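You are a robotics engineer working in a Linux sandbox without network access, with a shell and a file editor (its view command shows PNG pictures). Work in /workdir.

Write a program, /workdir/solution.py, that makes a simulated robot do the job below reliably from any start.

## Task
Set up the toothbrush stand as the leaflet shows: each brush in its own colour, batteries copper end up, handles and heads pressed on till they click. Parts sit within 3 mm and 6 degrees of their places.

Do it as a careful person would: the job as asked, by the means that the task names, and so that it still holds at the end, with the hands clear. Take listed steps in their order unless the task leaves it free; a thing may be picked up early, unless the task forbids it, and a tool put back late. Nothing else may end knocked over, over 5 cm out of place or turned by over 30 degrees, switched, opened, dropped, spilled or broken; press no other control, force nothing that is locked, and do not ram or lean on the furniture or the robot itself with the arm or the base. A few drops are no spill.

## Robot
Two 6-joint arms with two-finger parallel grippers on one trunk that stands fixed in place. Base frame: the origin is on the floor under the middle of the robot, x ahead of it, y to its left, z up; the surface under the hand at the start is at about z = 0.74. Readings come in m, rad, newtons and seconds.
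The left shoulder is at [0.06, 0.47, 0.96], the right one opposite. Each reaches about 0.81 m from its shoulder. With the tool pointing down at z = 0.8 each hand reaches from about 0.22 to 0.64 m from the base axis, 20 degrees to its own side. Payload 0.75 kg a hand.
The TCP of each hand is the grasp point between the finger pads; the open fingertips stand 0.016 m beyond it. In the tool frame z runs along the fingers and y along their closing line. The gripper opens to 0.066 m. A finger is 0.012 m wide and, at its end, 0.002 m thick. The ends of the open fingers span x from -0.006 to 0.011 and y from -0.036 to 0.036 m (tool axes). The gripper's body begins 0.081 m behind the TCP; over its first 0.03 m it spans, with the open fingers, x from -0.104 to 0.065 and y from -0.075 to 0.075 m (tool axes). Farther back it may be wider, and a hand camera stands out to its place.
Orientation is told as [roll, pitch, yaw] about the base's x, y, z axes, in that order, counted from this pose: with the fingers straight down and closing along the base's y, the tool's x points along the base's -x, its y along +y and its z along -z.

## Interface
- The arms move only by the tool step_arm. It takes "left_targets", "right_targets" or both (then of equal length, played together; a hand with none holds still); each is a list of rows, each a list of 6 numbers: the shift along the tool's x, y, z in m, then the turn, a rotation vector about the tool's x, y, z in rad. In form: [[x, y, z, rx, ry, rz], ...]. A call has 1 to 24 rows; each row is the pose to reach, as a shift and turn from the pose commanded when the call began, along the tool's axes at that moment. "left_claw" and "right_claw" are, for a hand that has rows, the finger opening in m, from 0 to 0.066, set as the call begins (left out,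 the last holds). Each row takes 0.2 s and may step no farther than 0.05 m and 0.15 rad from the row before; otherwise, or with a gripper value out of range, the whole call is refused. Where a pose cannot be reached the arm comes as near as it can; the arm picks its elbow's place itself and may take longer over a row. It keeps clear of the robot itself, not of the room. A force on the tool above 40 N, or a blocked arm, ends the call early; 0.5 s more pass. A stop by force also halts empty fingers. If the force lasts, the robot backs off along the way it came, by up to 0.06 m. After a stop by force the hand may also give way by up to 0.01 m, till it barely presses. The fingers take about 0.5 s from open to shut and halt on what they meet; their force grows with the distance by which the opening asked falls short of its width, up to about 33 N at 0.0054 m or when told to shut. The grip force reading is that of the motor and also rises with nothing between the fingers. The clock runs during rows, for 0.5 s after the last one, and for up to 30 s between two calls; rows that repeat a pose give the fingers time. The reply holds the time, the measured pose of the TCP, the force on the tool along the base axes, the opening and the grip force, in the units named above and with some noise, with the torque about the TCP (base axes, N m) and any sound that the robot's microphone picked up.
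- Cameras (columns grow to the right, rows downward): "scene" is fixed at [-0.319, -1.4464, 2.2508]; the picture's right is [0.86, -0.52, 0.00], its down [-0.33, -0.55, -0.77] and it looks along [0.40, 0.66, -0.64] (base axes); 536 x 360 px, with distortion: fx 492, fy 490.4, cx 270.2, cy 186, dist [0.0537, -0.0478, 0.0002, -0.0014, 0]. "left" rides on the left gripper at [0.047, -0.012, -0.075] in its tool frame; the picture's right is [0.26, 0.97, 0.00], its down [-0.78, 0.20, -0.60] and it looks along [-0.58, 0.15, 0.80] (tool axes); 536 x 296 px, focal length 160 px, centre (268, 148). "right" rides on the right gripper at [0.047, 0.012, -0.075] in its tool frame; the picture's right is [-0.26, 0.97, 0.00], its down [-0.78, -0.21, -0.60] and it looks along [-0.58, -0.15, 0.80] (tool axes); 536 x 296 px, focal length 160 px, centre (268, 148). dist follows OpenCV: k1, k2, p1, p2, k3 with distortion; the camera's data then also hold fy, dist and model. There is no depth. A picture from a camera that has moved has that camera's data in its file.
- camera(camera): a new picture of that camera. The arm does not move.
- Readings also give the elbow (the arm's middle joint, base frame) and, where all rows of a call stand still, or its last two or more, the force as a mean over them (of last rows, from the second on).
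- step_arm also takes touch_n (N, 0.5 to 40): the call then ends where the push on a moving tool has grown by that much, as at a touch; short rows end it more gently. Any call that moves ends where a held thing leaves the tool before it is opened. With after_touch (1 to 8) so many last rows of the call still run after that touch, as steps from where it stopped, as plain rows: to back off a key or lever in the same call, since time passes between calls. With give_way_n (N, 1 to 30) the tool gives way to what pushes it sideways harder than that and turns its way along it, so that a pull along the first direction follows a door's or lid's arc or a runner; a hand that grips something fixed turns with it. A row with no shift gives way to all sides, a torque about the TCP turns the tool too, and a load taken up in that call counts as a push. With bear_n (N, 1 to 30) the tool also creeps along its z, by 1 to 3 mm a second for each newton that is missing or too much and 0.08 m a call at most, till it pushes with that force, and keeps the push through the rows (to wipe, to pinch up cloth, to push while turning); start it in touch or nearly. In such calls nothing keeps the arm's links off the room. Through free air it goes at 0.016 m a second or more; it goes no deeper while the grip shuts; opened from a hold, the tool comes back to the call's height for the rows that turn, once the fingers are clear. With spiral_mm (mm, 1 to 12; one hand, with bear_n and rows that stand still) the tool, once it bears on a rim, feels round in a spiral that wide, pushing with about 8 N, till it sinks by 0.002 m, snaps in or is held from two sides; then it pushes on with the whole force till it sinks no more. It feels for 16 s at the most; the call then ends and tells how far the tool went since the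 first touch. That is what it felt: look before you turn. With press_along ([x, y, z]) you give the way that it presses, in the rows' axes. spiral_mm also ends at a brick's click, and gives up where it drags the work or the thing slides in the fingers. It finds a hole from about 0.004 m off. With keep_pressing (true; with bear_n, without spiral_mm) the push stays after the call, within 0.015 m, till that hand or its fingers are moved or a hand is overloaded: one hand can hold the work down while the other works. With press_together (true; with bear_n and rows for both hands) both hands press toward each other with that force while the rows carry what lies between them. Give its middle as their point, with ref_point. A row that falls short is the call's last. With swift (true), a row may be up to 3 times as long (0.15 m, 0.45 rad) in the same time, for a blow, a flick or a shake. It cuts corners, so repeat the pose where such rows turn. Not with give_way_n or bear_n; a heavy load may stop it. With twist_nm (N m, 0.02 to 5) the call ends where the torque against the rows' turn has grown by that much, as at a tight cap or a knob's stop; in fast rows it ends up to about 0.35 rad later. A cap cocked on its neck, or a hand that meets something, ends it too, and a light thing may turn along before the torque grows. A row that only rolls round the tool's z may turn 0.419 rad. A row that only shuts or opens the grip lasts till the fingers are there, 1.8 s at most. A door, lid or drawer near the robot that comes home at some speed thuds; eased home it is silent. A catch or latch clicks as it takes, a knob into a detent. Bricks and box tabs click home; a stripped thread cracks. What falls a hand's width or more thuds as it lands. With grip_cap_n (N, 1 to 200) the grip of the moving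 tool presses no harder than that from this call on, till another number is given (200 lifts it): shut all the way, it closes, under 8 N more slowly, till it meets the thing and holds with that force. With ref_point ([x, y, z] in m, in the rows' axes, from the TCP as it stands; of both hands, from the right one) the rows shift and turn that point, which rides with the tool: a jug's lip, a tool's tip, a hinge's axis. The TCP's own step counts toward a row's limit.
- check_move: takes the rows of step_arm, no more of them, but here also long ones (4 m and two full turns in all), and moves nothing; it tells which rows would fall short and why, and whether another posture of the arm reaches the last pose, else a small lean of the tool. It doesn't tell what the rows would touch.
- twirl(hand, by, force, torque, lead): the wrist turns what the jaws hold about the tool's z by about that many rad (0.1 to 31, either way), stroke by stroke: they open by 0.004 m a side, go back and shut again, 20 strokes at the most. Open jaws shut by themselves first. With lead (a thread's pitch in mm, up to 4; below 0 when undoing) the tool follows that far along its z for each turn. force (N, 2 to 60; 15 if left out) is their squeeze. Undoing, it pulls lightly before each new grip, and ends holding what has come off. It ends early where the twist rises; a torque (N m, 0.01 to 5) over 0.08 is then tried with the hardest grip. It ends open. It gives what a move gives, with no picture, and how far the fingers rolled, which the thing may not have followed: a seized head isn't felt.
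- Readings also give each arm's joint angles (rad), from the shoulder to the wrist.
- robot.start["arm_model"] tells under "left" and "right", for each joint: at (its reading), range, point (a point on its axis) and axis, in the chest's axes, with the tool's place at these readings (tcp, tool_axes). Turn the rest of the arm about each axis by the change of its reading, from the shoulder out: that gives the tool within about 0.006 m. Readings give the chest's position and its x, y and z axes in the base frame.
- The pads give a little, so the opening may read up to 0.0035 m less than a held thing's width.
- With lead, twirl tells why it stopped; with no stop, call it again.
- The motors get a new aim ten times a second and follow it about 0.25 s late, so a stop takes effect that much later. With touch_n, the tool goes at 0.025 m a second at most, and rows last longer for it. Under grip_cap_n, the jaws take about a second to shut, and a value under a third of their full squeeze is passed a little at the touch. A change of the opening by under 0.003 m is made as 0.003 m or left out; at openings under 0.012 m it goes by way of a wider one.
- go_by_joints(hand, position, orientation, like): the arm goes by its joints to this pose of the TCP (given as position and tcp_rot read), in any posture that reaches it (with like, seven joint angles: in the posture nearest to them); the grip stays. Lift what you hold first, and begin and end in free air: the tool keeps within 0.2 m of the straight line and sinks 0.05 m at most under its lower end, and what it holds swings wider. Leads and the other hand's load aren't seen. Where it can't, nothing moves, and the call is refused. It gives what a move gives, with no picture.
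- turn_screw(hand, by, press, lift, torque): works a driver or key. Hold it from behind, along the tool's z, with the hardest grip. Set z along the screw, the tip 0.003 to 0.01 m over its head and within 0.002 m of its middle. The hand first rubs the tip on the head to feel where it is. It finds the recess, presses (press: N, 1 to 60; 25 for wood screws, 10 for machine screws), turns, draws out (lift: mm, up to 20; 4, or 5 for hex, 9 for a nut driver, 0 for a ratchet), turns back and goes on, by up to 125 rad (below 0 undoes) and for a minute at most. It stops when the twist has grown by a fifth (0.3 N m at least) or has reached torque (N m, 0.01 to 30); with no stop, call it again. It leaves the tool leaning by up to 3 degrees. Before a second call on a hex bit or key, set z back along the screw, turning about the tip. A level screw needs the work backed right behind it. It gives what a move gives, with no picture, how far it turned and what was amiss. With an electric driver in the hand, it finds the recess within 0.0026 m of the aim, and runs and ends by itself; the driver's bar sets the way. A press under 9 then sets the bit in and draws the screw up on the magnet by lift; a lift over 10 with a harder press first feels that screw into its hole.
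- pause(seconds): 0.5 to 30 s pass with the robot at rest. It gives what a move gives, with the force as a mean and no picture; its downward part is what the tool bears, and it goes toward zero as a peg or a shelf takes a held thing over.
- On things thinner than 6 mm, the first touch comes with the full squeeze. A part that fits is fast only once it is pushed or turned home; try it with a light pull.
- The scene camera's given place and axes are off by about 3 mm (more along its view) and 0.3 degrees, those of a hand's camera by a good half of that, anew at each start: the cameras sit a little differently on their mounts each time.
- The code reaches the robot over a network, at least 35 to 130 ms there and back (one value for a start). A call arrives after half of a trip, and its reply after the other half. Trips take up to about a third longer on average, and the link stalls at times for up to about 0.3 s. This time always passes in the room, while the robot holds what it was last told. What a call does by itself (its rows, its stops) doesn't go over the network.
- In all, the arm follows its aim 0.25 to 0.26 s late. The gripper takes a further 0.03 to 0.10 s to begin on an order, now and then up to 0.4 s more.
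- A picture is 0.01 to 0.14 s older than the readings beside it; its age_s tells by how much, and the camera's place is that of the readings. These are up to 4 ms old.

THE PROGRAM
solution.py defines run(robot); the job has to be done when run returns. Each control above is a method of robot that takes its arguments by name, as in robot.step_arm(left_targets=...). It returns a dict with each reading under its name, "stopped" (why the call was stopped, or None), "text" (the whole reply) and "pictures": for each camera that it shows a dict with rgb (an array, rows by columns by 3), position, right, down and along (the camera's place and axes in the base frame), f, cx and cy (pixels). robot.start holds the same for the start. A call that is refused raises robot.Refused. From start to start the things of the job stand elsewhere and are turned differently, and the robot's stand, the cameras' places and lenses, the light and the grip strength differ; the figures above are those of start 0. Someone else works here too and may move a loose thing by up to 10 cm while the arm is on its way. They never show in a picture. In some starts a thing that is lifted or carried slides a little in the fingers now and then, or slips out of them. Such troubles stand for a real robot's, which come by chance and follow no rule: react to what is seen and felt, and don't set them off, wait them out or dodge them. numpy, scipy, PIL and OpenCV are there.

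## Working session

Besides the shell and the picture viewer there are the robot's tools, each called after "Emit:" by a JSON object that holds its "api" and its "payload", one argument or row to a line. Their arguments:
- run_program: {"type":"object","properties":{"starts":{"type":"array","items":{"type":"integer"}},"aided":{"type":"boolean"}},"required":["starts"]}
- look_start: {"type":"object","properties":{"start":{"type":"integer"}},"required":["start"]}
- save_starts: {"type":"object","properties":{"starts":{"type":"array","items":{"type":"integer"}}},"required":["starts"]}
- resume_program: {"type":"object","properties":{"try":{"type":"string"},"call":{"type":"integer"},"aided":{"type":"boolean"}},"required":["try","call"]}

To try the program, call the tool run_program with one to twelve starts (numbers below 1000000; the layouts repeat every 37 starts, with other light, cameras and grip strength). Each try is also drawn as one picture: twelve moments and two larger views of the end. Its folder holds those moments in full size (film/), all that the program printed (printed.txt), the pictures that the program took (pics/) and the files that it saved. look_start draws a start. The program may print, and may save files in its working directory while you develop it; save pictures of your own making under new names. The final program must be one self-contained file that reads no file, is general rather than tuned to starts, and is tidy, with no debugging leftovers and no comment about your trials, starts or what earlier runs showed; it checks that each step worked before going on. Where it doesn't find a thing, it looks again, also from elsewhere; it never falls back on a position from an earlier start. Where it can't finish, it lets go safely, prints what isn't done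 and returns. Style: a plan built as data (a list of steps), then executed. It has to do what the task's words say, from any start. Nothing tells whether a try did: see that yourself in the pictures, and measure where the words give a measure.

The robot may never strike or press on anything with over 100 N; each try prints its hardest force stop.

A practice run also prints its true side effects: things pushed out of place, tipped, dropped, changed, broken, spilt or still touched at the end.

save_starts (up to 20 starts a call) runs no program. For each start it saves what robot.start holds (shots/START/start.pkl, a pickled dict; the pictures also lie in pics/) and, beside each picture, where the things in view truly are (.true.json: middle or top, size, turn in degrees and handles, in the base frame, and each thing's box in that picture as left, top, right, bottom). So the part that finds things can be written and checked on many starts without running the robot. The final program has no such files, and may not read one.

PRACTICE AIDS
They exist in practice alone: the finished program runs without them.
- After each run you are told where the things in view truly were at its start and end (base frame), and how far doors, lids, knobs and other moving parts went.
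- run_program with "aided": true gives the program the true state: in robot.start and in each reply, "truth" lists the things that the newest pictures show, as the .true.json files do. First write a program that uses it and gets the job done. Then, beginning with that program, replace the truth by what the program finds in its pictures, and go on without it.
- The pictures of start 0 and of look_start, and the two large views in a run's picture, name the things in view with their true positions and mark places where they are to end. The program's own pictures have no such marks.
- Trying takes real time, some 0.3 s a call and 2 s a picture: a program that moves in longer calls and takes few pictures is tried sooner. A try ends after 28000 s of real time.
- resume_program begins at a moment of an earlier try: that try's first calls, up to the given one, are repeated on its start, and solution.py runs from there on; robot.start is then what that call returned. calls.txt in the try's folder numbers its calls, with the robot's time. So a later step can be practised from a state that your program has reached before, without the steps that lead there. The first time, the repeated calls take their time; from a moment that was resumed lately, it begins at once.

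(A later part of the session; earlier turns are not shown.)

```bash
cd /workdir && sed -n 1,340p src/h_job.py
```

```text
# ---------------------------------------------------------------- seating a part

LIGHT, CLICK = (3,), (4, 8, 12, 16, 20, 24)  # the pushes that seat a part, in N
HOVER = 0.03  # how high over its rim a part arrives

# How a kind of part is handled, in mm and degrees: the hand; its headings to choose from, counted from the
# part's; its liked lean; the height of the pads on the part, the part's width there and the fingers' opening;
# whether its front must face as the stand's does; the heights over its seat at which it can catch; the height
# at which it is let go; and the pushes.
Kind = namedtuple("Kind", "hand headings lean grip width opening faced rims low pushes")
ANY = range(-105, 106, 15)
KINDS = {
    "timer": Kind("left", ANY, 20, 78, 30, 50, False, [10], 0, LIGHT),
    "tube": Kind("right", (0, 15), 30, 50, 29, 62, True, [10], 0, LIGHT),
    "beaker": Kind("left", ANY, 20, 70, 56, 66, False, [10], 0, LIGHT),
    "cup": Kind("left", ANY, 12, 30, 25, 45, False, [15], 0, LIGHT),
    "battery": Kind("left", ANY, 12, 45, 14, 34, False, [40], 14, (1,)),
    "handle": Kind("right", (-15, 0, 15, 30), 5, 45, 25, 43, True, [20, 10], 0, CLICK),
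    "head": Kind("right", (0,), 5, 15, 14, 34, True, [18.5], 0, CLICK),
}


def grip_height(part, lean):
    """The more the hand leans, the lower it takes a part, so that the camera still shows its foot."""
    return min(KINDS[part.kind].grip * MM, (0.047 - 0.7 * part.radius) / max(np.sin(lean), 0.1))


def any_grip(part, heading, lean, tilt=0.0):
    """The TCP pose that takes a part, with the hand's heading counted from the part's.

    Over a lying part the hand leans along its axis and tilts about it, the fingertips just off the table.
    """
    spec, axis = KINDS[part.kind], part.R[:, 2]
    if axis[2] > 0.5:
        return holding(part.p + UP * grip_height(part, lean), part.yaw() + heading, lean)
    R = turn(axis * tilt) @ tool_axes(bearing(axis) + heading, lean)
    rise = max(0, (11 + spec.opening / 2 * abs(tilt)) * MM - part.radius)
    return part.p + axis * np.clip(spec.grip * MM, 26 * MM, 0.65 * part.height) + UP * rise - R @ PAD, R


class Seating:
    """Brings the part in a hand into its seat, by sight and by gentle trial."""

    def __init__(self, job, arm, place, heading):
        self.job, self.arm, self.part, self.place, self.heading = job, arm, arm.held, place, heading
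        self.spec, self.base = KINDS[self.part.kind], job.seat(self.part.kind, place)[1]
        self.rims = np.array(self.spec.rims) * MM

    def seat(self):
        return self.job.seat(self.part.kind, self.place)[0]

    def miss(self):
        return self.part.pose()[0] - self.seat()

    def tool(self, height, ahead=0.0):
        """The TCP pose that has the part upright, so high over its seat."""
        yaw = self.job.stand.yaw()
        R = spin(yaw) @ self.part.R.T
        if not self.spec.faced:
            R = spin(yaw + self.heading + np.pi / 2 - bearing(R[:, 1])) @ R
        return self.seat() + UP * height + np.cross(R[:, 1], UP) * ahead - R @ self.part.p, R

    def askew(self):
        twisted = self.spec.faced and abs(wrap(self.part.yaw() - self.job.stand.yaw())) > 3 * DEG
        return twisted or norm(self.part.pose()[1][2, :2]) > 4 * DEG

    def hover(self):
        """Come to just over the rim, with a look at the hold and the stand on the way."""
        job, arm, rim = self.job, self.arm, self.rims[0]
        job.travel(arm, *self.tool(rim + HOVER, 0.01))
        arm.imprint = Imprint(job.check_hold(arm), self.part)
        if job.stand.shown > 30 and job.stand.match < 0.3:
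            job.stand.lose()
            raise Trouble("the stand is not where it was")
        arm.move(*self.tool(rim + 0.016), 0.01)
        arm.move(*self.tool(rim + 0.008), 0.003)
        self.descend(rim + 0.004)
        job.check_hold(arm)

    def descend(self, height, aside=0, **options):
        """Centre the part, with a small offset, then lower it to a height over its seat."""
        shift, drop = aside - self.miss() * FLAT, height - self.miss()[2]
        shifts = shift + np.outer(np.linspace(0, drop, int(abs(drop) / (1.5 * MM)) + 2), UP)
        self.arm.nudge(self.part.pose()[0], np.vstack([shifts[:1], shifts]), **options)

    def catch(self, aside):
        """Lower the part past its rims. The rim on which it came to rest, if any."""
        for rim in self.rims:
            self.descend(max(rim - 0.009, 0) if rim == self.rims[-1] else rim - 0.006, aside, force=np.zeros(3))
            NOTE("down", self.miss() * 1e3, aside * 1e3)  #D
            if self.miss()[2] > rim - 3.5 * MM:
                return rim
        return None

    def back_off(self, rim):
        """Learn the height from the touch on a rim, and lift the part off it."""
        part = self.part
        part.loosen(0.5)
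        twist = part.twist() - self.base.twist()
        rise = (twist[:3] - skew(part.pose()[0]) @ twist[3:])[2:]
        self.job.belief.observe(rise, [rim - 0.5 * MM - self.miss()[2]], [1 * MM])
        self.arm.nudge(part.pose()[0], [UP * (rim + 0.004 - self.miss()[2])] * 2)

    def press(self):
        """Push the part home. True if it clicked or, having no catch, went all the way."""
        arm, low = self.arm, self.spec.low * MM
        p, R = arm.pose()
        p = p + UP * (low - self.miss()[2])
        arm.move(p, R, 0.004, force=np.zeros(3))
        for push in self.spec.pushes:
            if "snap" not in arm.heard and not arm.reply["stopped"]:
                arm.follow(arm.line(p, R, 0.004) * 3, force=-UP * push)
                NOTE("push", push, self.miss() * 1e3, arm.reply[arm.side + "_contact_force"], arm.heard)  #D
        arm.grip(0)
        return "snap" in arm.heard if self.spec.pushes is CLICK else self.miss()[2] < low + 3.5 * MM

    def square(self):
        """Before the click, see that the part still faces front; if it has spun in the fingers, turn it back."""
        for _ in range(4):
            self.job.check_hold(self.arm)
            twist = wrap(self.job.stand.yaw() - self.part.yaw())
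            NOTE("square", twist / DEG)  #D
            if abs(twist) < 2.5 * DEG:
                return True
            (p, R), foot = self.arm.pose(), self.part.pose()[0]
            self.arm.move(foot + spin(twist) @ (p - foot), spin(twist) @ R, 0.004)
        return False

    def run(self):
        arm, lead = self.arm, np.zeros(3)
        arm.heard = ""
        for attempt in range(14):
            self.hover()
            if self.askew():
                continue
            NOTE("hover", self.miss() * 1e3, self.part.match)  #D
            aside = lead + spin(2.4 * attempt)[:, 0] * 0.7 * MM * max(0, attempt - 2) ** 0.5
            rim = self.catch(aside)
            self.job.stand.loosen(0.5)
            if rim is not None:
                lead = np.clip(0.3 * lead - 0.3 * (self.miss() * FLAT - aside), -1.5 * MM, 1.5 * MM)  # against the stray
                self.back_off(rim)
            elif (self.spec.pushes is not CLICK or self.square()) and self.press():
                return
            else:
                arm.move(arm.pose()[0] + UP * (self.rims[0] + 0.008 - self.miss()[2]), step=0.005)
            self.part.blur(spread([0.2, 0.05, 0.3], [0.3, 3.5, 0.3]), PAD)  # the touch may have swung it
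        raise Trouble("the %s does not go in" % self.part.name)


# ---------------------------------------------------------------- the job

# For each hand: where it looks for its parts, and where it may put one down.
SPOTS = {"left": [(0.68, 0.38), (0.55, 0.38), (0.55, 0.36), (0.56, 0.52), (0.56, 0.24), (0.38, 0.4), (0.35, 0.15)],
         "right": [(0.58, -0.28), (0.46, -0.28), (0.46, -0.26), (0.5, -0.42), (0.5, -0.14), (0.3, -0.35), (0.35, -0.1)]}
SHELVES = {"left": [(0.36, 0.3), (0.36, 0.38), (0.3, 0.3), (0.42, 0.2), (0.48, 0.14), (0.55, 0.14)],
           "right": [(0.31, -0.24), (0.31, -0.32), (0.31, -0.42), (0.46, -0.06), (0.53, -0.06)]}


class Job:
    def __init__(self, robot):
        self.robot, self.belief = robot, Belief()
        self.arms = {side: Arm(robot, side, self.belief) for side in ("left", "right")}
        self.stand = Body(self.belief, "stand")
        self.parts = [Body(self.belief, kind) for kind in ("beaker", "timer", "tube")]
        self.parts += [Body(self.belief, kind, colour) for kind in ("handle", "cup", "head") for colour in RINGS]
        self.parts += [Body(self.belief, "battery") for _ in RINGS]
        self.seated, self.benches, self.bench = {}, {"left": (0.32, 0.04, 3 * DEG)}, "left"

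    def known(self, *but):
        return [body for body in [self.stand] + self.parts if body.known and body not in but]

    # ---- moving and looking

    def travel(self, arm, p, R, claw=None):
        arm.follow(route(arm, p, R, self.known(arm.held)), None if arm.held else claw)

    def park(self, side):
        arm = self.arms[side]
        p = np.array([0.3, 0.45 * arm.sign, 1.0])
        if norm(arm.pose()[0] - p) > 0.06:
            self.travel(arm, p, tool_axes(0, 0), OPEN)

    def use(self, side):
        self.park("left" if side == "right" else "right")
        return self.arms[side]

    def look(self, arm, view=None, guide=None):
        """Take a picture and bring the belief up to it; things that don't fit it get no say."""
        view = view or View(arm, arm.picture())
        bodies, before = self.known(), self.belief.save()
        SNAP(self, view)  #D
        view.fit(bodies, guide=guide)
        misfits = [body for body in bodies if body.shown > 20 and body.match < (0.3 if body is arm.held else 0.42)]
        if misfits:
            self.belief.restore(before)
            view.fit(bodies, misfits, None if self.stand in misfits else guide)
        SEEN(self, view)  #D
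        return view

    def sees(self, arm, body):
        """Look whether a thing is where it is believed to be."""
        cover = self.look(arm).cover(body, self.known())
        NOTE("expect", body.name, body.match, cover)  #D
        return body.match > 0.33 and cover > 0.2

    def face(self, arm, point, distance, veer=0.0, lean=20 * DEG):
        """Bring the camera to where it shows a point below the fingers. False if it can't get there."""
        best, points = (np.inf,), hand_points(OPEN, arm.held)
        for heading in bearing(point - arm.shoulder) + veer + np.arange(-60, 61, 15) * DEG:
            for tilt in np.arange(0, 61, 10) * DEG:
                R = tool_axes(heading, tilt)
                p = point - R @ np.array([0.032 - 0.2 * distance, 0, distance])
                cost = (wrap(heading - bearing(point - arm.shoulder) - veer) / 0.4) ** 2 + ((tilt - lean) / 0.3) ** 2
                if cost < best[0]:
                    cost += awkwardness(arm, p, R, points, self.known(arm.held))
                    best = min(best, (cost, p, R), key=lambda choice: choice[0])
        if best[0] < np.inf:
            self.travel(arm, *best[1:], OPEN)
        return best[0] < np.inf

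    # ---- finding things

    def sight_stand(self, arm):
        """Find the stand in a new picture, wherever in it it is."""
        view, stand = View(arm, arm.picture()), self.stand
        score, p, R = search_stand(view)
        NOTE("stand score", round(score, 2))  #D
        if score < 0.3:
            return False
        fresh = not stand.known
        if fresh:
            stand.put(p, R, spread([60, 60, 0.1], [0.05, 0.05, 20]))
        self.look(arm, view, stand_guide(view, stand, p, R))
        if stand.match > 0.55:
            slab = cv2.erode((view.paint(self.known())[1] == 0).astype("u1"), np.ones((7, 7)))
            pixels = view.picture["rgb"][slab > 0]
            pixels = pixels[(pixels.max(1) < 245) & (pixels.max(1) > 50)]
            if len(pixels) > 300:
                arm.gain = pixels.mean() / pixels.mean(0)
        elif fresh:
            stand.lose()
        return stand.match > 0.55

    def find_stand(self, arm):
        spots = [self.stand.p] * 2 * bool(self.stand.p.any())
        spots += [np.array([x, y, TABLE]) for x in (0.54, 0.36) for y in (0, 0.15, -0.15)]
        for k, spot in enumerate(spots):
            if self.face(arm, spot, 0.27, arm.sign * (30 - 30 * (k % 2)) * DEG, 15 * DEG) and self.sight_stand(arm):
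                return
        raise Trouble("the stand is not to be seen")

    def calibrate(self, side):
        """Look at the stand from several sides, which shows how the arm and its camera are off."""
        arm = self.use(side)
        self.find_stand(arm)
        for distance, veer, lean in (0.2, -10, 25), (0.15, 45, 35), (0.14, 10, 45):
            if self.face(arm, self.stand.p + UP * SLAB, distance, arm.sign * veer * DEG, lean * DEG):
                self.sight_stand(arm)

    def search(self, views, parts, doubt):
        """Search views for those parts that are unknown or that fitted the last view worse than `doubt`."""
        for part in parts:
            if not part.known or (part.shown > 20 and part.match < doubt):
                score, foot, _ = search_part(views, part, self.known(part), part.p[2] - TABLE if part.known else TRAY)
                NOTE("found", part.name, round(score, 2), foot, part.known)  #D
                if score > 0.38:
                    part.put(foot, spin(part.yaw()), spread([5, 5, 0.3], [0.2, 0.2, 0.1]))
                    part.sunk = 14 * MM if part.kind in ("battery", "tube") else -1
        self.look(views[-1].arm, views[-1])

    def survey(self, side):
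        """Look over one side of the table till all parts for that hand are found."""
        arm, views = self.use(side), []
        parts = [part for part in self.parts if KINDS[part.kind].hand == side]
        for k, spot in enumerate(SPOTS[side]):
            if self.face(arm, np.array([*spot, TABLE + 0.03]), 0.22, arm.sign * 15 * DEG * (-1) ** k, 25 * DEG):
                views.append(self.look(arm))
            if len(views) > 1:
                self.search(views, parts, 0.45)
            if len(views) > 2 and all(part.known for part in parts):
                return
        raise Trouble("not to be seen: " + ", ".join(part.name for part in parts if not part.known))

    def read_rows(self):
        """The parts on a board face the same way as its rows; the stand must keep clear of its near corner."""
        rows = [np.array([part.p for part in self.parts if part.kind == kind]) for kind in ("handle", "head")]
        along = np.linalg.svd(np.vstack([row - row.mean(0) for row in rows]))[2][0]
        for part in self.parts:
            if KINDS[part.kind].faced:
                part.R = spin(bearing(along * np.sign(along[1])) - np.pi / 2)
        x, y, _ = rows[1][rows[1][:, 1].argmax()] + np.array([-48, 34, 0]) * MM
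        self.benches["right"] = (0.32, max(y + 0.16 - 0.4 * (x - 0.32), -0.02), 20 * DEG)

    def locate(self, arm, part):
        """Look for a lost part, standing or fallen over, where it was and round about, and for any that moved with it."""
        views, hint = [], part.p * FLAT + UP * (TABLE + 0.02)
        offsets = [(0, 0), (0, 0), (-0.1, 0), (0, 0.14), (0, -0.14), (0.1, 0)]
        for k, offset in enumerate(offsets):
            if not self.face(arm, hint + [*offset, 0], 0.2, 35 * DEG * (-1) ** k, 15 * DEG):
                continue
            views.append(self.look(arm))
            if len(views) < 2:
                continue
            finds = [search_part(views, part, self.known(), level, lying) for lying in (False, True) for level in (0, TRAY)]
            score, foot, axis = max(finds, key=lambda find: find[0])
            NOTE("located", part.name, np.array([f[0] for f in finds]), foot, axis)  #D
            if score > (0.4 if axis[2] else 0.42 - 0.025 * k):
                part.rolled |= axis[2] < 0.5
                R = turn(np.cross(UP, axis) * np.pi / 2) @ spin(part.yaw() if axis[2] else bearing(axis))
                part.put(foot, R, spread([5, 5, 3], [0.2, 0.2, 0.1] if axis[2] else [1, 1, 5]))
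                self.search(views, [other for other in self.known(part, self.stand) if other.parent is None], 0.2)
                if part.kind == "tube" and axis[2]:
                    self.read_front(views[-1], part)
                return
        raise Trouble("the %s is not to be seen" % part.name)

    # ---- moving the stand

    def astray(self, p, yaw):
        """How far a pose of the stand is from its bench."""
        *place, wanted = self.benches[self.bench]
        return np.hypot(norm(p[:2] - place), 0.12 * (yaw - wanted))

    def drag(self, side):
        """Slide the stand, ring by ring, to where that hand reaches all of it."""
        stand, self.bench, (*place, yaw) = self.stand, side, self.benches[side]
        for count in range(9):
            NOTE("drag left", (place - stand.p[:2]) * 1e3, (yaw - stand.yaw()) / DEG)  #D
            if self.astray(stand.p, stand.yaw()) < 0.014 + 0.004 * abs(count - 2):
                return
            strokes = []
            for at in RINGS.values():
                ring = np.array([*at, 31]) * MM
                start, end = stand.p + stand.R @ ring, np.array([*place, TABLE]) + spin(yaw) @ ring
                end = start + (end - start) * min(1, 0.14 / norm(end - start))
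                after = slid(stand.p, stand.yaw(), ring, end)
                strokes.append((self.astray(*after) + 0.1 * abs(after[1] - yaw), ring, end, after[1]))
```

```bash
cd /workdir && sed -n 340,700p src/h_job.py
```

```text
                strokes.append((self.astray(*after) + 0.1 * abs(after[1] - yaw), ring, end, after[1]))
            if not any(self.stroke(*stroke[1:]) for stroke in sorted(strokes, key=lambda stroke: stroke[0])):
                raise Trouble("no hand can take the stand")
        raise Trouble("the stand does not come to its place")

    def stroke(self, ring, end, yaw):
        """Take the stand by a ring and bring that to a point, the hand turning with it. False if no hand can."""
        stand, best = self.stand, (np.inf,)
        others = [body for body in self.known(stand)
                  if not (body.parent and body.height <= 0.05 and norm((body.p - ring) * FLAT) < 9 * MM)]
        veer = yaw - stand.yaw()
        ends = (stand.p + stand.R @ ring, 0, hand_points(0.046), others), (end - [0.012, 0, 0.012], veer, PALM, [])
        for arm in self.arms.values():
            for lean in np.array([5, 15, 25, 35, 45, 58]) * DEG:
                for heading in np.arange(-90, 91, 15) * DEG:
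                    cost = ((lean - 0.15) / 0.5) ** 2 + (arm.pose()[0][1] * arm.sign > 0.3)
                    for point, turned, points, bodies in ends:
                        if cost < best[0]:
                            cost += awkwardness(arm, *holding(point, heading + turned, lean), points, bodies)
                    best = min(best, (cost, arm, heading, lean), key=lambda choice: choice[0])
        if best[0] > 8:
            return False
        _, arm, heading, lean = best
        NOTE("stroke", best[0], arm.side, ring * 1e3, heading / DEG, lean / DEG, "expect", yaw / DEG)  #D
        self.use(arm.side)
        self.approach(arm, stand, lambda: holding(stand.p + stand.R @ ring, heading, lean), 0.046, 0.04, 2 * MM)
        arm.grip(0, grip_cap_n=200)
        p, R = holding(end, heading + veer, lean)
        if arm.gap > 0.02:
            arm.move(p, R, 0.008, force=unit((p - arm.pose()[0]) * FLAT) * 4)
        NOTE("dragged", arm.gap, (arm.pose()[0] - p) * 1e3)  #D
        arm.grip(0.046)
        p, R = arm.pose()
        foot = (p + R @ PAD - spin(yaw) @ ring) * FLAT + UP * TABLE
        stand.put(foot, spin(yaw), spread([5, 5, 0.1], [0.05, 0.05, 15]), pivot=p)
        arm.move(p + UP * 0.08)
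        if not self.sight_stand(arm):
            self.find_stand(arm)
        return True

    # ---- taking and placing

    def approach(self, arm, body, grasp, opening, height, within=1.2 * MM):
        """Come down on a grasp from above, looking twice on the way, and centre on it."""
        p, R = grasp()
        self.travel(arm, p + UP * (height + 0.02) + unit(arm.shoulder - p) * 0.01, R, opening)
        for first in True, False:
            body.loosen(1)
            if not self.sees(arm, body):
                body.lose()
                raise Trouble("the %s is not where it was" % body.name)
            p, R = grasp()
            NOTE("over", (arm.pose()[0] - p - UP * height) * 1e3)  #D
            if first or norm((arm.pose()[0] - p) * FLAT) > 3 * MM:
                arm.move(p + UP * (height + 0.004 * first), R, 0.012)
        arm.move(p + UP * 2 * MM, R, 0.012)
        for _ in range(3):
            self.look(arm)
            p, R = grasp()
            miss = arm.pose()[0] - p
            NOTE("approach miss", miss @ R * 1e3)  #D
            if norm(miss) > 0.014:
                raise Trouble("the hand does not get to the %s" % body.name)
            if abs(miss @ R[:, 1]) < within and norm(miss) < 2 * within:
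                break
            arm.nudge(p, [-miss] * 2)

    def seat(self, kind, place):
        """Where a part's foot belongs, and what it goes into or onto."""
        if kind in REAR_RINGS or kind == "cup":
            at = RINGS[place] if kind == "cup" else REAR_RINGS[kind]
            return self.stand.p + self.stand.R @ (np.array([*at, 0]) * MM + UP * SLAB), self.stand
        below, height = {"battery": ("cup", 3), "handle": ("cup", 33), "head": ("handle", 85.5)}[kind]
        base = self.seated[below, place]
        p, R = base.pose()
        return p + R[:, 2] * height * MM, base

    def choose_grip(self, arm, part, place):
        """The hand's headings for taking and for placing, and its lean; nothing if no grip serves both."""
        spec, (seat, base) = KINDS[part.kind], self.seat(part.kind, place)
        points, headings = hand_points((spec.opening - 3) * MM), np.array(spec.headings) * DEG
        others, seat, best = self.known(part, base, self.stand), seat + UP * spec.rims[0] * MM, (np.inf,)

        def costs(point, yaw, lean):
            return np.array([awkwardness(arm, *holding(point, yaw + heading, lean), points, others) for heading in headings])

        for lean in np.arange(0, 61, 5) * DEG:
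            cost, grip = ((lean / DEG - spec.lean) / 12) ** 2, UP * grip_height(part, lean)
            if cost < best[0]:
                here = costs(part.p + grip, part.yaw(), lean)
                there = np.maximum(*(costs(seat + grip + UP * rise, self.stand.yaw(), lean) for rise in (-0.008, HOVER)))
                if part.kind == "handle":  # the camera should face the button
                    here += ((headings - 5 * DEG) / (20 * DEG)) ** 2
                i, j = [np.argmin(here + there)] * 2 if spec.faced else (here.argmin(), there.argmin())
                best = min(best, (cost + here[i] + there[j], headings[i], headings[j], lean))
        NOTE("grip", part.name, np.r_[best[0], np.array(best[1:]) / DEG])  #D
        return best[1:]

    def take(self, arm, part, *grip):
        """Come down on a part and lift it."""
        above = part.height - grip_height(part, grip[1]) if part.R[2, 2] > 0.5 else part.radius
        self.approach(arm, part, lambda: any_grip(part, *grip), KINDS[part.kind].opening * MM, above + 0.025)
        self.lift(arm, part)

    def lift(self, arm, part):
        """Shut the fingers on a part and raise it a little."""
        arm.grip(0, grip_cap_n=25 if part.kind in REAR_RINGS else 200)
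        NOTE("gap", arm.gap, arm.reply[arm.side + "_grasp_force"])  #D
        if abs(arm.gap - KINDS[part.kind].width * MM) > 0.008:
            part.lose()
            raise Trouble("the fingers missed the %s" % part.name)
        (p, R), axis = arm.pose(), part.R[:, 2]
        point = part.p + axis * ((p + R @ PAD - part.p) @ axis)
        axes = turn(np.cross(axis, unit(axis - R[:, 1] * (axis @ R[:, 1])))) @ part.R
        part.put(part.p - R[:, 1] * ((point - p) @ R[:, 1]), axes, spread([1, 0.2, 1], [0.4, 2, 0.4]), arm, PAD)
        arm.held = part
        arm.imprint, part.sunk = Imprint(self.look(arm), part), -1
        arm.move(p + UP * 0.028, step=0.01)
        part.loosen(0.7)
        arm.imprint = Imprint(self.check_hold(arm), part)

    def check_hold(self, arm):
        """Measure how the part sits in the fingers now."""
        view, part = View(arm, arm.picture()), arm.held
        arm.imprint.follow(view, part)
        self.look(arm, view)
        if part.kind in ("handle", "head") and abs(self.read_front(view, part)) > 5 * DEG:
            arm.imprint = Imprint(view, part)
        NOTE("held", part.p * 1e3, np.arctan2(-part.R[0, 2], -part.R[2, 2]) / DEG, part.match)  #D
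        return view

    def read_front(self, view, part):
        """Bring the belief up to the way that a part faces in a view; tell by how much it had turned."""
        score, angle = search_front(view, part)
        NOTE("front", part.name, score, angle / DEG)  #D
        if score < 0.32:
            return 0.0
        angle -= np.clip(angle, -DEG, DEG)
        part.R, part.rolled = part.R @ spin(angle), False
        return angle

    def release(self, arm, foot, sigma, parent=None):
        """Let go of a part that stands upright, and lift the fingers off it or, at a stretch, draw them back."""
        part, arm.held = arm.held, None
        arm.grip((KINDS[part.kind].opening - 3) * MM)
        part.put(foot, spin(part.yaw()), sigma, parent)
        p, R = arm.pose()
        above = p * FLAT + UP * (foot[2] + part.height + 0.03)
        if norm(above - 0.2 * R[:, 2] - arm.shoulder) > 0.575:
            above = p + UP * 0.012 - np.cross(R[:, 1], UP) * 0.04
        arm.move(above, step=0.012)

    def shelf(self, arm, part, foot, axes):
        """The best way to put down a part that has this foot and these axes in the tool's frame.

        It is stood up or, failing that, laid with its top toward the arm: (cost, its foot, its axis, the tool's axes).
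        """
        points, others, best = hand_points(KINDS[part.kind].opening * MM), self.known(part), (np.inf,)
        spots = [np.array([*spot, TABLE]) for spot in SHELVES[arm.side]]
        spots = [spot for spot in spots if clearance(spot[None] + UP * 0.02, others) > 0.04]
        for lying, spot, yaw in product((False, True), spots, np.arange(-180, 180, 15) * DEG):
            if lying:
                R = tool_axes(yaw, np.arctan(-axes[2, 2] / axes[0, 2]))
                axis = unit(R @ axes[:, 2] * FLAT)
                cost, spot = 50 + 20 * axis @ unit(spot - arm.shoulder), spot + UP * part.radius - axis * part.height / 2
            else:
                cost, axis, R = KINDS[part.kind].faced * 4 * yaw ** 2, UP, spin(yaw) @ axes.T
            for height in 0, 0.04:
                cost += awkwardness(arm, spot + UP * height - R @ foot, R, points, others) if cost < best[0] else 0
            best = min(best, (cost, spot, axis, R), key=lambda choice: choice[0])
        return best

    def set_down(self, arm):
        """Put the held part on a free spot of the table."""
        part = arm.held
        best = self.shelf(arm, part, part.p, part.R)
        if best[0] == np.inf:
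            raise Trouble("there is no room to put the %s down" % part.name)
        _, foot, axis, axes = best
        NOTE("shelf", best[0], foot, axis)  #D

        def tool(height):
            R = turn(np.cross(axes @ part.R[:, 2], axis)) @ axes
            return foot + UP * height - R @ part.p, R

        self.travel(arm, *tool(0.04))
        self.check_hold(arm)
        arm.move(*tool(0.012), 0.01)
        arm.move(*tool(-0.002 if axis[2] else 0.003), 0.003, force=-UP * 2 * axis[2])
        self.release(arm, part.pose()[0] * FLAT + UP * TABLE, spread([2, 2, 0.3], [0.2, 0.2, 2]))
        if not axis[2]:
            part.lose()

    def tell_ends(self, arm, part):
        """Look at a fallen part from near by, and believe it to lie whichever way round fits, if any."""
        self.face(arm, part.p + part.R[:, 2] * part.height / 2, 0.09, 0, 10 * DEG)
        view, before, fits = View(arm, arm.picture()), self.belief.save(), []
        for p, R in (part.p, part.R), (part.p + part.R[:, 2] * part.height, part.R * [1, -1, -1]):
            self.belief.restore(before)
            part.put(p, R, spread([5, 5, 3], [1, 1, 5]))
            self.look(arm, view)
            bulb = view.project(part.p + np.arange(16, 28)[None, :, None] * MM * part.R[:, 2])
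            sand = np.median(sample(view.hsv, bulb)[..., 1]) * (part.kind == "timer")
            NOTE("end", part.name, part.match, float(sand), part.R[:, 2])  #D
            fits.append((part.match + 4 * sand, self.belief.save()))
        rating, belief = max(fits, key=lambda fit: fit[0])
        self.belief.restore(belief)
        if rating < 0.45:
            part.lose()

    def shelve(self, arm, part):
        """Take a part that lies or stands badly, in whatever way the hand can, and put it down better."""
        points, others, best = hand_points(KINDS[part.kind].opening * MM), self.known(part), (np.inf,)
        if part.R[2, 2] > 0.5:
            grips = product(range(-180, 180, 15), range(0, 61, 15), [0])
        else:
            grips = product((0, 180), range(-60, 61, 15), [0, 15, -15] if part.radius > 0.01 else [0])
        for grip in np.array(list(grips)) * DEG:
            p, R = any_grip(part, *grip)
            cost = awkwardness(arm, p, R, points, others) + 10 * abs(grip[2])
            if cost < best[0]:
                cost += self.shelf(arm, part, (part.p - p) @ R, R.T @ part.R)[0]
                best = min(best, (cost, grip), key=lambda choice: choice[0])
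        if best[0] == np.inf:
            part.lose()
            raise Trouble("the %s is where the hand can't take it" % part.name)
        NOTE("shelve", part.name, best[0], best[1] / DEG)  #D
        self.take(arm, part, *best[1])
        self.set_down(arm)

    def ready(self, arm, part, place):
        """Have a part stand where it is known to be and can be taken to its place from; tell the grip."""
        for _ in range(5):
            if not part.known:
                self.locate(arm, part)
            if part.R[2, 2] < 0.5:
                self.tell_ends(arm, part)
            elif grip := self.choose_grip(arm, part, place):
                return grip
            if part.known:
                self.shelve(arm, part)
        raise Trouble("the %s can't be stood within reach" % part.name)

    def fit(self, kind, place):
        """Take a part, seat it, and see that it is there."""
        arm = self.use(KINDS[kind].hand)
        part = min((part for part in self.parts if part.kind == kind and part.colour in (None, place)
                    and part.parent is None), key=lambda part: (part.known, part.p[1]))
        taking, placing, lean = self.ready(arm, part, place)
        self.take(arm, part, taking, lean)
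        if part.rolled and kind in ("handle", "head"):
            part.R = part.R @ spin(120 * DEG)  # so that it is put down with another side forward
            raise Trouble("the front of the %s is not to be seen" % part.name)
        Seating(self, arm, place, placing).run()
        part.sunk = -1 if KINDS[kind].pushes is CLICK else (KINDS[kind].rims[0] + 3) * MM
        self.release(arm, self.seat(kind, place)[0], spread([0.7, 0.7, 1], [0.5, 0.5, 2]), self.stand)
        if KINDS[kind].pushes is not CLICK:
            self.inspect(arm, part)
        self.seated[kind, place] = part
        NOTE("placed", part.name, part.p * 1e3, part.match)  #D

    def inspect(self, arm, part):
        """See that a part stands in its seat, if need be from elsewhere, and that the tube stands square."""
        top = part.pose()[0] + UP * part.height
        again = (self.face(arm, top, 0.06, veer * DEG, lean * DEG) and self.sees(arm, part)
                 for veer, lean in ((0, 45), (40, 25), (-40, 25)))
        if not (self.sees(arm, part) or any(again)):
            part.lose()
            raise Trouble("the %s is not in its place" % part.name)
        if part.kind == "tube" and self.face(arm, top, 0.05, 0, 10 * DEG):
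            self.read_front(self.look(arm), part)
            if abs(wrap(part.yaw() - self.stand.yaw())) > 3 * DEG:
                part.put(*part.pose(), spread(1, 0.5))
                raise Trouble("the tube stands askew")

    # ---- after a trouble

    def free_hands(self):
        """Put down what a hand holds, and raise the open fingers clear of things."""
        for arm in self.arms.values():
            if arm.held:
                self.set_down(arm)
            p = arm.pose()[0]
            if p[2] < TABLE + 0.13:
                arm.grip(max(arm.gap + 0.012, 0.035))
                arm.move(p * FLAT + UP * (TABLE + 0.13))

    def let_go(self):
        """Leave the table with empty hands."""
        for step in self.free_hands, lambda: self.park("right"), lambda: self.park("left"):
            try:
                step()
            except (Trouble, self.robot.Refused) as trouble:
                print("Trouble in letting go -", trouble)

    def recover(self):
        self.free_hands()
        if not self.stand.known:
            self.find_stand(self.use(self.bench))
        if self.seated and self.astray(self.stand.p, self.stand.yaw()) > 0.045:
            self.drag(self.bench)


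PLAN = ([("calibrate", "left"), ("calibrate", "right"), ("survey", "right"), ("read_rows",), ("survey", "left"),
         ("drag", "left")]
        + [("fit", kind, None) for kind in ("beaker", "timer", "tube")]
        + [("fit", kind, colour) for kind in ("cup", "battery") for colour in reversed(RINGS)]
        + [("drag", "right")]
        + [("fit", kind, colour) for kind in ("handle", "head") for colour in RINGS]
        + [("park", "right"), ("park", "left")])
TRIES = 6


def run(robot):
    job = Job(robot)
    job = RESUMED or job  #D
    for k, (name, *details) in enumerate(PLAN):
        CHECKPOINT(job, name, *details)  #D
        for attempt in range(TRIES):
            try:
                if attempt:
                    job.recover()
                getattr(job, name)(*details)
                break
            except (Trouble, robot.Refused) as trouble:
                NOTE("TROUBLE", trouble)  #D
                print("Trouble in", name, *details, "-", trouble)
        else:
            print("Not done:", "; ".join(" ".join(filter(None, step)) for step in PLAN[k:]))
            job.let_go()
            return
```

```bash
cd /workdir && cat src/c_belief.py src/d_arm.py src/g_plan.py
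```

```text
# ---------------------------------------------------------------- what is known, and how well

class Belief:
    """One Kalman filter over the arms' errors, the cameras' mounts and the poses of all things."""

    def __init__(self):
        self.members, self.cov = [], np.zeros((0, 0))

    def add(self, member, sigma):
        member.slots = slice(len(self.cov), len(self.cov) + len(sigma))
        self.members.append(member)
        self.cov = np.pad(self.cov, (0, len(sigma)))
        self.cov[member.slots, member.slots] = np.diag(np.square(sigma))

    def shift(self, step):
        for member in self.members:
            member.shift(step[member.slots])

    def observe(self, H, miss, sigma):
        gain = self.cov @ H.T @ np.linalg.inv(H @ self.cov @ H.T + np.diag(np.square(sigma)))
        self.shift(gain @ miss)
        self.cov = self.cov - gain @ H @ self.cov

    def save(self):
        return self.cov.copy(), [member.state() for member in self.members]

    def restore(self, saved):
        self.cov = saved[0].copy()
        for member, state in zip(self.members, saved[1]):
            member.__dict__.update(state)


class Body:
    """A rigid thing whose pose is kept relative to its parent: a hand, the stand or the room."""

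    def __init__(self, belief, kind, colour=None):
        self.belief, self.kind, self.colour = belief, kind, colour
        self.name = "%s %s" % (colour, kind) if colour else kind
        self.pieces = pieces_of(kind, colour) if kind != "camera" else []
        self.parent, self.p, self.R, self.known = None, np.zeros(3), np.eye(3), False
        self.match, self.shown, self.sunk = 0.0, 0, -1.0  # how well and how much it showed; its hidden depth
        self.rolled = False  # it has lain on its side, so its front may face anywhere
        self.height, self.radius = np.array(SIZES.get(kind, (0, 0))) * MM
        belief.add(self, spread(1, 1))

    def pose(self):
        if self.parent is None:
            return self.p, self.R
        p, R = self.parent.pose()
        return p + R @ self.p, R @ self.R

    def yaw(self):
        return bearing(self.pose()[1][:, 0])

    def twist(self):
        """How the filter's numbers move this body, as a twist about the room's origin."""
        if self.parent is None:
            J, R = np.zeros((6, len(self.belief.cov))), np.eye(3)
        else:
            J, R = self.parent.twist(), self.parent.pose()[1]
        J[:, self.slots] = np.block([[R, skew(self.pose()[0]) @ R], [0 * R, R]])
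        return J

    def shift(self, step):
        self.p, self.R = self.p + step[:3], turn(step[3:]) @ self.R

    def state(self):
        return {key: getattr(self, key) for key in ("parent", "p", "R", "known")}

    def put(self, p, R, sigma, parent=None, pivot=None):
        """Start afresh from a pose in the room."""
        origin, axes = (np.zeros(3), np.eye(3)) if parent is None else parent.pose()
        self.parent, self.p, self.R, self.known = parent, (p - origin) @ axes, axes.T @ R, True
        self.belief.cov[self.slots] = self.belief.cov[:, self.slots] = 0
        self.blur(sigma, pivot)

    def lose(self):
        """It is not where it was; that place is kept as a hint."""
        (self.p, self.R), self.parent, self.known, self.sunk = self.pose(), None, False, -1.0

    def blur(self, sigma, pivot=None):
        """It may have moved by about `sigma`, turning about `pivot` (in its parent's frame)."""
        T = np.eye(6)
        if pivot is not None:
            T[:3, 3:] = skew(pivot - self.p)
        self.belief.cov[self.slots, self.slots] += T @ np.diag(np.square(sigma) + 1e-10) @ T.T

    def loosen(self, amount):
        """It may have been nudged: in the fingers, in its socket or on the table."""
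        if self.parent is None:
            self.blur(amount * spread([1, 1, 0], [0, 0, 0.5]))
        elif isinstance(self.parent, Body):
            self.blur(amount * spread(0.3, 0.3))
        else:
            self.blur(amount * spread([0.4, 0.1, 0.4], [0.6, 1.5, 0.5]), PAD)


# ---------------------------------------------------------------- arms

DOWN = np.diag([-1.0, 1.0, -1.0])
JOINTS = [0, 1, 3, 4, 5, 6]
FINE = [1, 3, 4, 5]  # of these, the ones for small corrections
SAG = np.array([0, -12.5, 2, 0, -13, 0]) * 1e-3  # middle of each joint's dead band
PLAY = np.array([3.2, 19.5, 7.5, 3.0, 3.0, 3.0]) * 1e-3  # its half width
STICK = np.array([0.7, 1.5, 1.8, 2.5, 2.5, 2.5]) * 1e-3  # scatter of where a joint comes to rest
STIFFNESS = np.array([180, 180, 180, 45, 45, 35.0])
DRIFT = np.array([4, 4, 4, 5, 5, 5]) * 1e-3  # the share of the joints' errors that changes with posture
OPEN = 0.066


def tool_axes(heading, lean):
    """Fingers pointing down, then leant forward by `lean` toward `heading`."""
    return spin(heading) @ turn([0, -lean, 0]) @ DOWN


def camera_axes(picture):
    return Rotation.from_matrix(np.array([picture[k] for k in ("right", "down", "along")]).T).as_matrix()


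class Arm:
    """One arm. It moves in true coordinates and makes up for its joints' errors and friction."""

    def __init__(self, robot, side, belief):
        self.robot, self.side, self.belief = robot, side, belief
        self.sign = 1 if side == "left" else -1
        model = robot.start["arm_model"][side]
        chest = np.array(robot.start["chest position"])
        self.zero = np.array(model["at"])[JOINTS]
        self.limits = np.array(model["range"])[JOINTS]
        self.points = np.array(model["point"])[JOINTS] + chest
        self.axes = unit(np.array(model["axis"])[JOINTS])
        self.tcp = np.array(model["tcp"]) + chest
        self.tool = Rotation.from_matrix(np.array(model["tool_axes"]).T).as_matrix()
        self.shoulder = self.points[1]
        self.errors = np.zeros(12)  # lasting joint offsets, then those that drift
        belief.add(self, np.r_[[0.04] * 6, DRIFT])
        self.read(robot.start)
        self.command, self.seen_at = self.q.copy(), self.q.copy()
        self.friction = np.c_[SAG, PLAY]
        self.friction_cov = np.array([np.diag([0.01 ** 2, (0.2 * d) ** 2]) for d in PLAY])
        picture, (p, R) = robot.start["pictures"][side], self.pose()
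        self.mount_axes, self.mount_places = R.T @ camera_axes(picture), []
        self.camera = Body(belief, "camera")
        self.camera.put(np.array(picture["position"]), camera_axes(picture), spread(1.7, 0.2), self)
        self.gain, self.held, self.imprint, self.heard = np.ones(3), None, None, ""

    def forward(self, q):
        R, t, axes, points = np.eye(3), np.zeros(3), np.empty((6, 3)), np.empty((6, 3))
        for j, angle in enumerate(q - self.zero):
            axes[j], points[j] = R @ self.axes[j], R @ self.points[j] + t
            R = R @ turn(self.axes[j] * angle)
            t = points[j] - R @ self.points[j]
        p = R @ self.tcp + t
        return p, R @ self.tool, np.vstack([np.cross(axes, p - points).T, axes.T])

    def true(self, q):
        return self.forward(q + self.errors[:6] + self.errors[6:])

    def pose(self):
        return self.true(self.q)[:2]

    def twist(self):
        p, _, J = self.true(self.q)
        J[:3] += skew(p) @ J[3:]
        full = np.zeros((6, len(self.belief.cov)))
        full[:, self.slots] = np.hstack([J, J])
        return full

    def shift(self, step):
        self.errors = self.errors + step

    def state(self):
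        return {"errors": self.errors}

    def drift(self):
        """Forget the part of the errors that belongs to the posture last seen from."""
        keep = 0.97 * np.exp(-norm(self.q - self.seen_at) / 1.5)
        slots, cov = np.arange(self.slots.start + 6, self.slots.stop), self.belief.cov
        cov[slots] *= keep
        cov[:, slots] *= keep
        cov[slots, slots] += (1 - keep ** 2) * DRIFT ** 2
        self.errors, self.seen_at = self.errors * np.repeat([1, keep], 6), self.q

    def joints_for(self, p, R, near=None):
        """Joint readings that put the TCP at a pose (elbow up, wrist bent down), or None."""
        q = near
        if q is None:
            toward = bearing(p - 0.2 * R[:, 2] - self.shoulder)
            q = np.array([toward, 0.5, 1.5, 0, 1.2, wrap(toward - bearing(R[:, 1]) + np.pi / 2)])
        for _ in range(25):
            p1, R1, J = self.true(q)
            miss = np.r_[p - p1, 0.3 * cv2.Rodrigues(R @ R1.T)[0].ravel()]
            if norm(miss) < 3e-5:
                return q
            J[3:] *= 0.3
            step = np.linalg.solve(J.T @ J + 1e-5 * np.eye(6), J.T @ miss)
            q = np.clip(q + step / max(1, norm(step) / 0.5), *self.limits.T)
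        return None

    def locate(self, q, p, R, trust):
        """Refine rounded joint readings with the tool pose that the robot derives from them."""
        p1, R1, J = self.forward(q)
        weight = np.array([5, 5, 5, 1.5, 1.5, 1.5])
        miss, J = np.r_[p - p1, turn_of(R @ R1.T)] * weight, J * weight[:, None]
        self.q = q + np.linalg.solve(J.T @ J + trust * np.eye(6), J.T @ miss)

    def read(self, reply):
        self.reply, self.gap = reply, reply[self.side + "_finger_gap"]
        R = Rotation.from_euler("xyz", reply[self.side + "_tcp_rot"]).as_matrix() @ DOWN
        self.locate(np.array(reply[self.side + "_joint angles"])[JOINTS], reply[self.side + "_position"], R, 0.3)

    def picture(self):
        picture = self.robot.camera(camera=self.side)["pictures"][self.side]
        R = camera_axes(picture) @ self.mount_axes.T
        self.mount_places.append((picture["position"] - self.forward(self.q)[0]) @ R)
        self.locate(self.q, picture["position"] - R @ np.mean(self.mount_places[:40], 0), R, 0.02)
        self.drift()
        return picture

    def send(self, commands, claw=None, **options):
        """Play joint commands as rows of step_arm."""
        path, poses = [self.command], [self.forward(self.command)]
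        for q in commands:
            (p0, R0, _), (p1, R1, _) = poses[-1], self.forward(q)
            n = int(max(norm(p1 - p0) / 0.042, norm(turn_of(R1 @ R0.T)) / 0.13)) + 1
            path += list(np.linspace(path[-1], q, n + 1)[1:])
            poses += [self.forward(q) for q in path[-n:]]
        if claw is not None:
            options[self.side + "_claw"] = float(np.clip(claw, 0, OPEN))
        for i in range(1, len(path), 24):
            p0, R0, _ = poses[i - 1]
            rows = [np.r_[(p - p0) @ R0, turn_of(R0.T @ R)].tolist() for p, R, _ in poses[i:i + 24]]
            self.read(self.robot.step_arm(**{self.side + "_targets": rows}, **options))
            self.command = path[i:i + 24][-1]
            self.heard += str(self.reply.get("heard", ""))
            if self.reply["stopped"]:
                self.command = self.q + self.friction[:, 0]
                self.friction_cov[:, 0, 0] += self.friction[:, 1] ** 2
                break
        if self.held and self.gap < 0.005:
            part, self.held = self.held, None
            part.lose()
            raise Trouble("the %s slipped from the fingers" % part.name)

    def follow(self, path, claw=None, force=None, **options):
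        """Lead the joints along a path, each command ahead by the joint's dead band.

        With `force` (one for each pose, or one for all) the commands also lie so far beyond
        the path that the tool pushes with that force.
        """
        middle, play = self.friction.T
        side = np.clip((self.command - self.q - middle) / play, -1, 1) * np.any(path != self.q, axis=0)
        start, last, commands = self.q, self.q, []
        for q in path:
            side = np.clip(side + (q - last) / 4e-4, -1, 1)
            commands.append(q + middle + play * side)
            last = q
        if force is not None:
            forces = np.broadcast_to(force, (len(path), 3))
            commands = [c + self.bend(q, f) for c, q, f in zip(commands, path, forces)]
        self.send(commands + commands[-1:], claw, **options)
        if force is None and not self.reply["stopped"]:
            self.learn_friction(side, norm(last - start))

    def bend(self, q, force):
        """How far the joints give under a force along the line through the tool or what it holds."""
        p, R, J = self.true(q)
        lever = R @ self.held.p if self.held else np.zeros(3)
        return J.T @ np.r_[force, np.cross(lever, force)] / STIFFNESS

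    def learn_friction(self, side, travel):
        for j in np.flatnonzero(np.abs(side) == 1):
            cov, h = self.friction_cov[j], np.array([1, side[j]])
            cov[0, 0] += 0.1 * STICK[j] ** 2 + (0.01 * travel) ** 2
            gain = cov @ h / (h @ cov @ h + STICK[j] ** 2)
            self.friction[j] += gain * (self.command[j] - self.q[j] - h @ self.friction[j])
            cov -= np.outer(gain, h @ cov)
        self.friction[:, 1] = np.clip(self.friction[:, 1], 0.3 * PLAY, 2 * PLAY)

    def line(self, p, R, step=0.02, start=None):
        """The joint path along a straight line."""
        q = self.q if start is None else start
        p0, R0, _ = self.true(q)
        w = turn_of(R @ R0.T)
        n, path = int(max(norm(p - p0) / step, norm(w) / (5 * step))) + 1, []
        for t in np.arange(1, n + 1) / n:
            q = self.joints_for(p0 + t * (p - p0), turn(t * w) @ R0, q)
            if q is None:
                raise Trouble("a pose is out of the %s arm's reach" % self.side)
            path.append(q)
        return path

    def move(self, p, R=None, step=0.02, **options):
        self.follow(self.line(p, self.pose()[1] if R is None else R, step), **options)

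    def nudge(self, point, shifts, **options):
        """Shift a point that rides with the tool by a few millimetres. The base and the elbow stay stuck."""
        p, _, J = self.true(self.q)
        rates = np.vstack([J[:3] + skew(p - point) @ J[3:], J[5]])[:, FINE]
        path = np.tile(self.q, (len(shifts), 1))
        path[:, FINE] += np.linalg.solve(rates, np.pad(shifts, ((0, 0), (0, 1))).T).T
        self.follow(path, **options)

    def grip(self, opening, **options):
        self.send([self.q + self.friction[:, 0]] * 4, opening, **options)


# ---------------------------------------------------------------- room to move

PLATFORM = np.array([0.185, 0.81])  # the front and the top of the plate that the arms stand on


def box_points(xs, ys, zs):
    spans = [np.linspace(a, b, int((b - a) / 14) + 2) for a, b in (xs, ys, zs)]
    return np.stack(np.meshgrid(*spans), -1).reshape(-1, 3) * MM


BLADE = np.array([FINGER[i] + (FINGER[i + 4] - FINGER[i]) * t for i in range(4) for t in np.linspace(0, 1, 12)])
PALM = np.vstack([box_points((-35, 35), (-78, 78), (-94, -81)), box_points((45, 68), (-28, 28), (-105, -72)),
                  box_points((-115, -40), (-22, 22), (-113, -100)), box_points((-40, 40), (-40, 40), (-230, -217)),
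                  box_points((-40, 40), (-40, 40), (-160, -147))])


def hand_points(gap, load=None):
    """Points on the hand, and on what it holds, in tool axes."""
    blade = BLADE + [0, gap / 2, 0]
    points = [PALM, blade, blade * [1, -1, 1]]
    if load:
        a, z = np.meshgrid(np.arange(8) * np.pi / 4, np.linspace(0, load.height, 6))
        points.append(load.p + np.c_[load.radius * np.cos(a.ravel()), load.radius * np.sin(a.ravel()), z.ravel()] @ load.R.T)
    return np.vstack(points)


def clearance(points, bodies):
    """The least distance from points to the robot's platform or to any of the bodies."""
    least = (points[:, ::2] - PLATFORM).max(1).min()
    for body in bodies:
        p, R = body.pose()
        local = (points - p) @ R
        if body.kind == "stand":
            gaps = (abs(local) - np.array([68, 135, 31]) * MM).max(1)
        else:
            radius = {"tube": 21 * MM, "head": 11 * MM}.get(body.kind, body.radius)
            gaps = np.maximum(np.hypot(local[:, 0], local[:, 1]) - radius, abs(local[:, 2] - body.height / 2) - body.height / 2)
        least = min(least, gaps.min())
    return least


def awkwardness(arm, p, R, points=None, bodies=()):
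    """A cost for a pose: stretched arm, straight or rolled wrist, little room. Infinite if it can't be had."""
    stretch = norm(p - 0.2 * R[:, 2] - arm.shoulder)
    room = 0.02 if points is None or stretch > 0.59 else clearance(p + points @ R.T, bodies)
    low = (p + PALM @ R.T)[:, 2].min() < TABLE + 0.02
    q = arm.joints_for(p, R) if stretch < 0.59 and room > 2 * MM and not low else None
    if q is None or q[4] < 0.2:
        return np.inf
    excess = [(stretch - 0.53) / 0.025, (0.75 - q[4]) / 0.2, (abs(q[3]) - 0.9) / 0.4, (abs(q[5]) - 2.2) / 0.3,
              (0.02 - room) / 0.006]
    return float(np.sum(np.maximum(excess, 0) ** 2) + 0.1 * q[3] ** 2 + 0.1 * q[5] ** 2)


def holding(point, heading, lean):
    """The TCP pose that has the pads at a point."""
    R = tool_axes(heading, lean)
    return point - R @ PAD, R


def column(arm, q, height):
    """The joint path straight up from a posture to a height, as far as the arm reaches."""
    (p, R, _), path = arm.true(q), [q]
    for z in np.linspace(p[2], height, max(0, int((height - p[2] + 0.018) / 0.022)) + 1)[1:]:
        q = arm.joints_for(p * FLAT + UP * z, R, q)
        if q is None:
            break
        path.append(q)
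    return path


def route(arm, p, R, bodies):
    """A joint path up, across and down to a pose: as low as leaves room, so that little can fall far."""
    p0, goal = arm.pose()[0], arm.joints_for(p, R)
    if goal is None:
        raise Trouble("a pose is out of the %s arm's reach" % arm.side)
    points = hand_points(OPEN if arm.held is None else arm.gap, arm.held)
    best = (-np.inf, None)
    for height in np.arange(min(p0[2], p[2]), 1.12, 0.015):
        up, down = column(arm, arm.q, height), column(arm, goal, height)[::-1]
        n = int(max(abs(down[0] - up[-1]) / [0.06, 0.06, 0.06, 0.13, 0.13, 0.13])) + 2
        across = up[-1] + np.outer((1 - np.cos(np.linspace(0, np.pi, n + 3)[1:])) / 2, down[0] - up[-1])
        rooms = []
        for q in np.linspace(up[-1], down[0], 2 * n):
            p1, R1, _ = arm.true(q)
            world = p1 + points @ R1.T
            wanted = min(0.025, 0.008 + 0.3 * min(norm((p1 - p0) * FLAT), norm((p1 - p) * FLAT)))
            rooms.append(min(clearance(world, bodies), world[:, 2].min() - TABLE - TRAY) - wanted)
        if min(rooms) > best[0] + MM:
            best = (min(rooms), up[1:] + list(across) + down[1:])
        if best[0] >= -MM:
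            break
    if best[0] < -0.012:
        raise Trouble("the %s arm finds no clear way" % arm.side)
    return best[1]


def slid(p, yaw, ring, end):
    """The stand's place and turn after a ring, free to turn in the fingers, is led to a point."""
    point = p + spin(yaw) @ ring
    step = (end - point) / 20
    for _ in range(20):
        lever = spin(yaw) @ ring * FLAT
        yaw += np.cross(lever, step)[2] / (0.095 ** 2 + lever @ lever)
    return end - spin(yaw) @ ring, yaw
```

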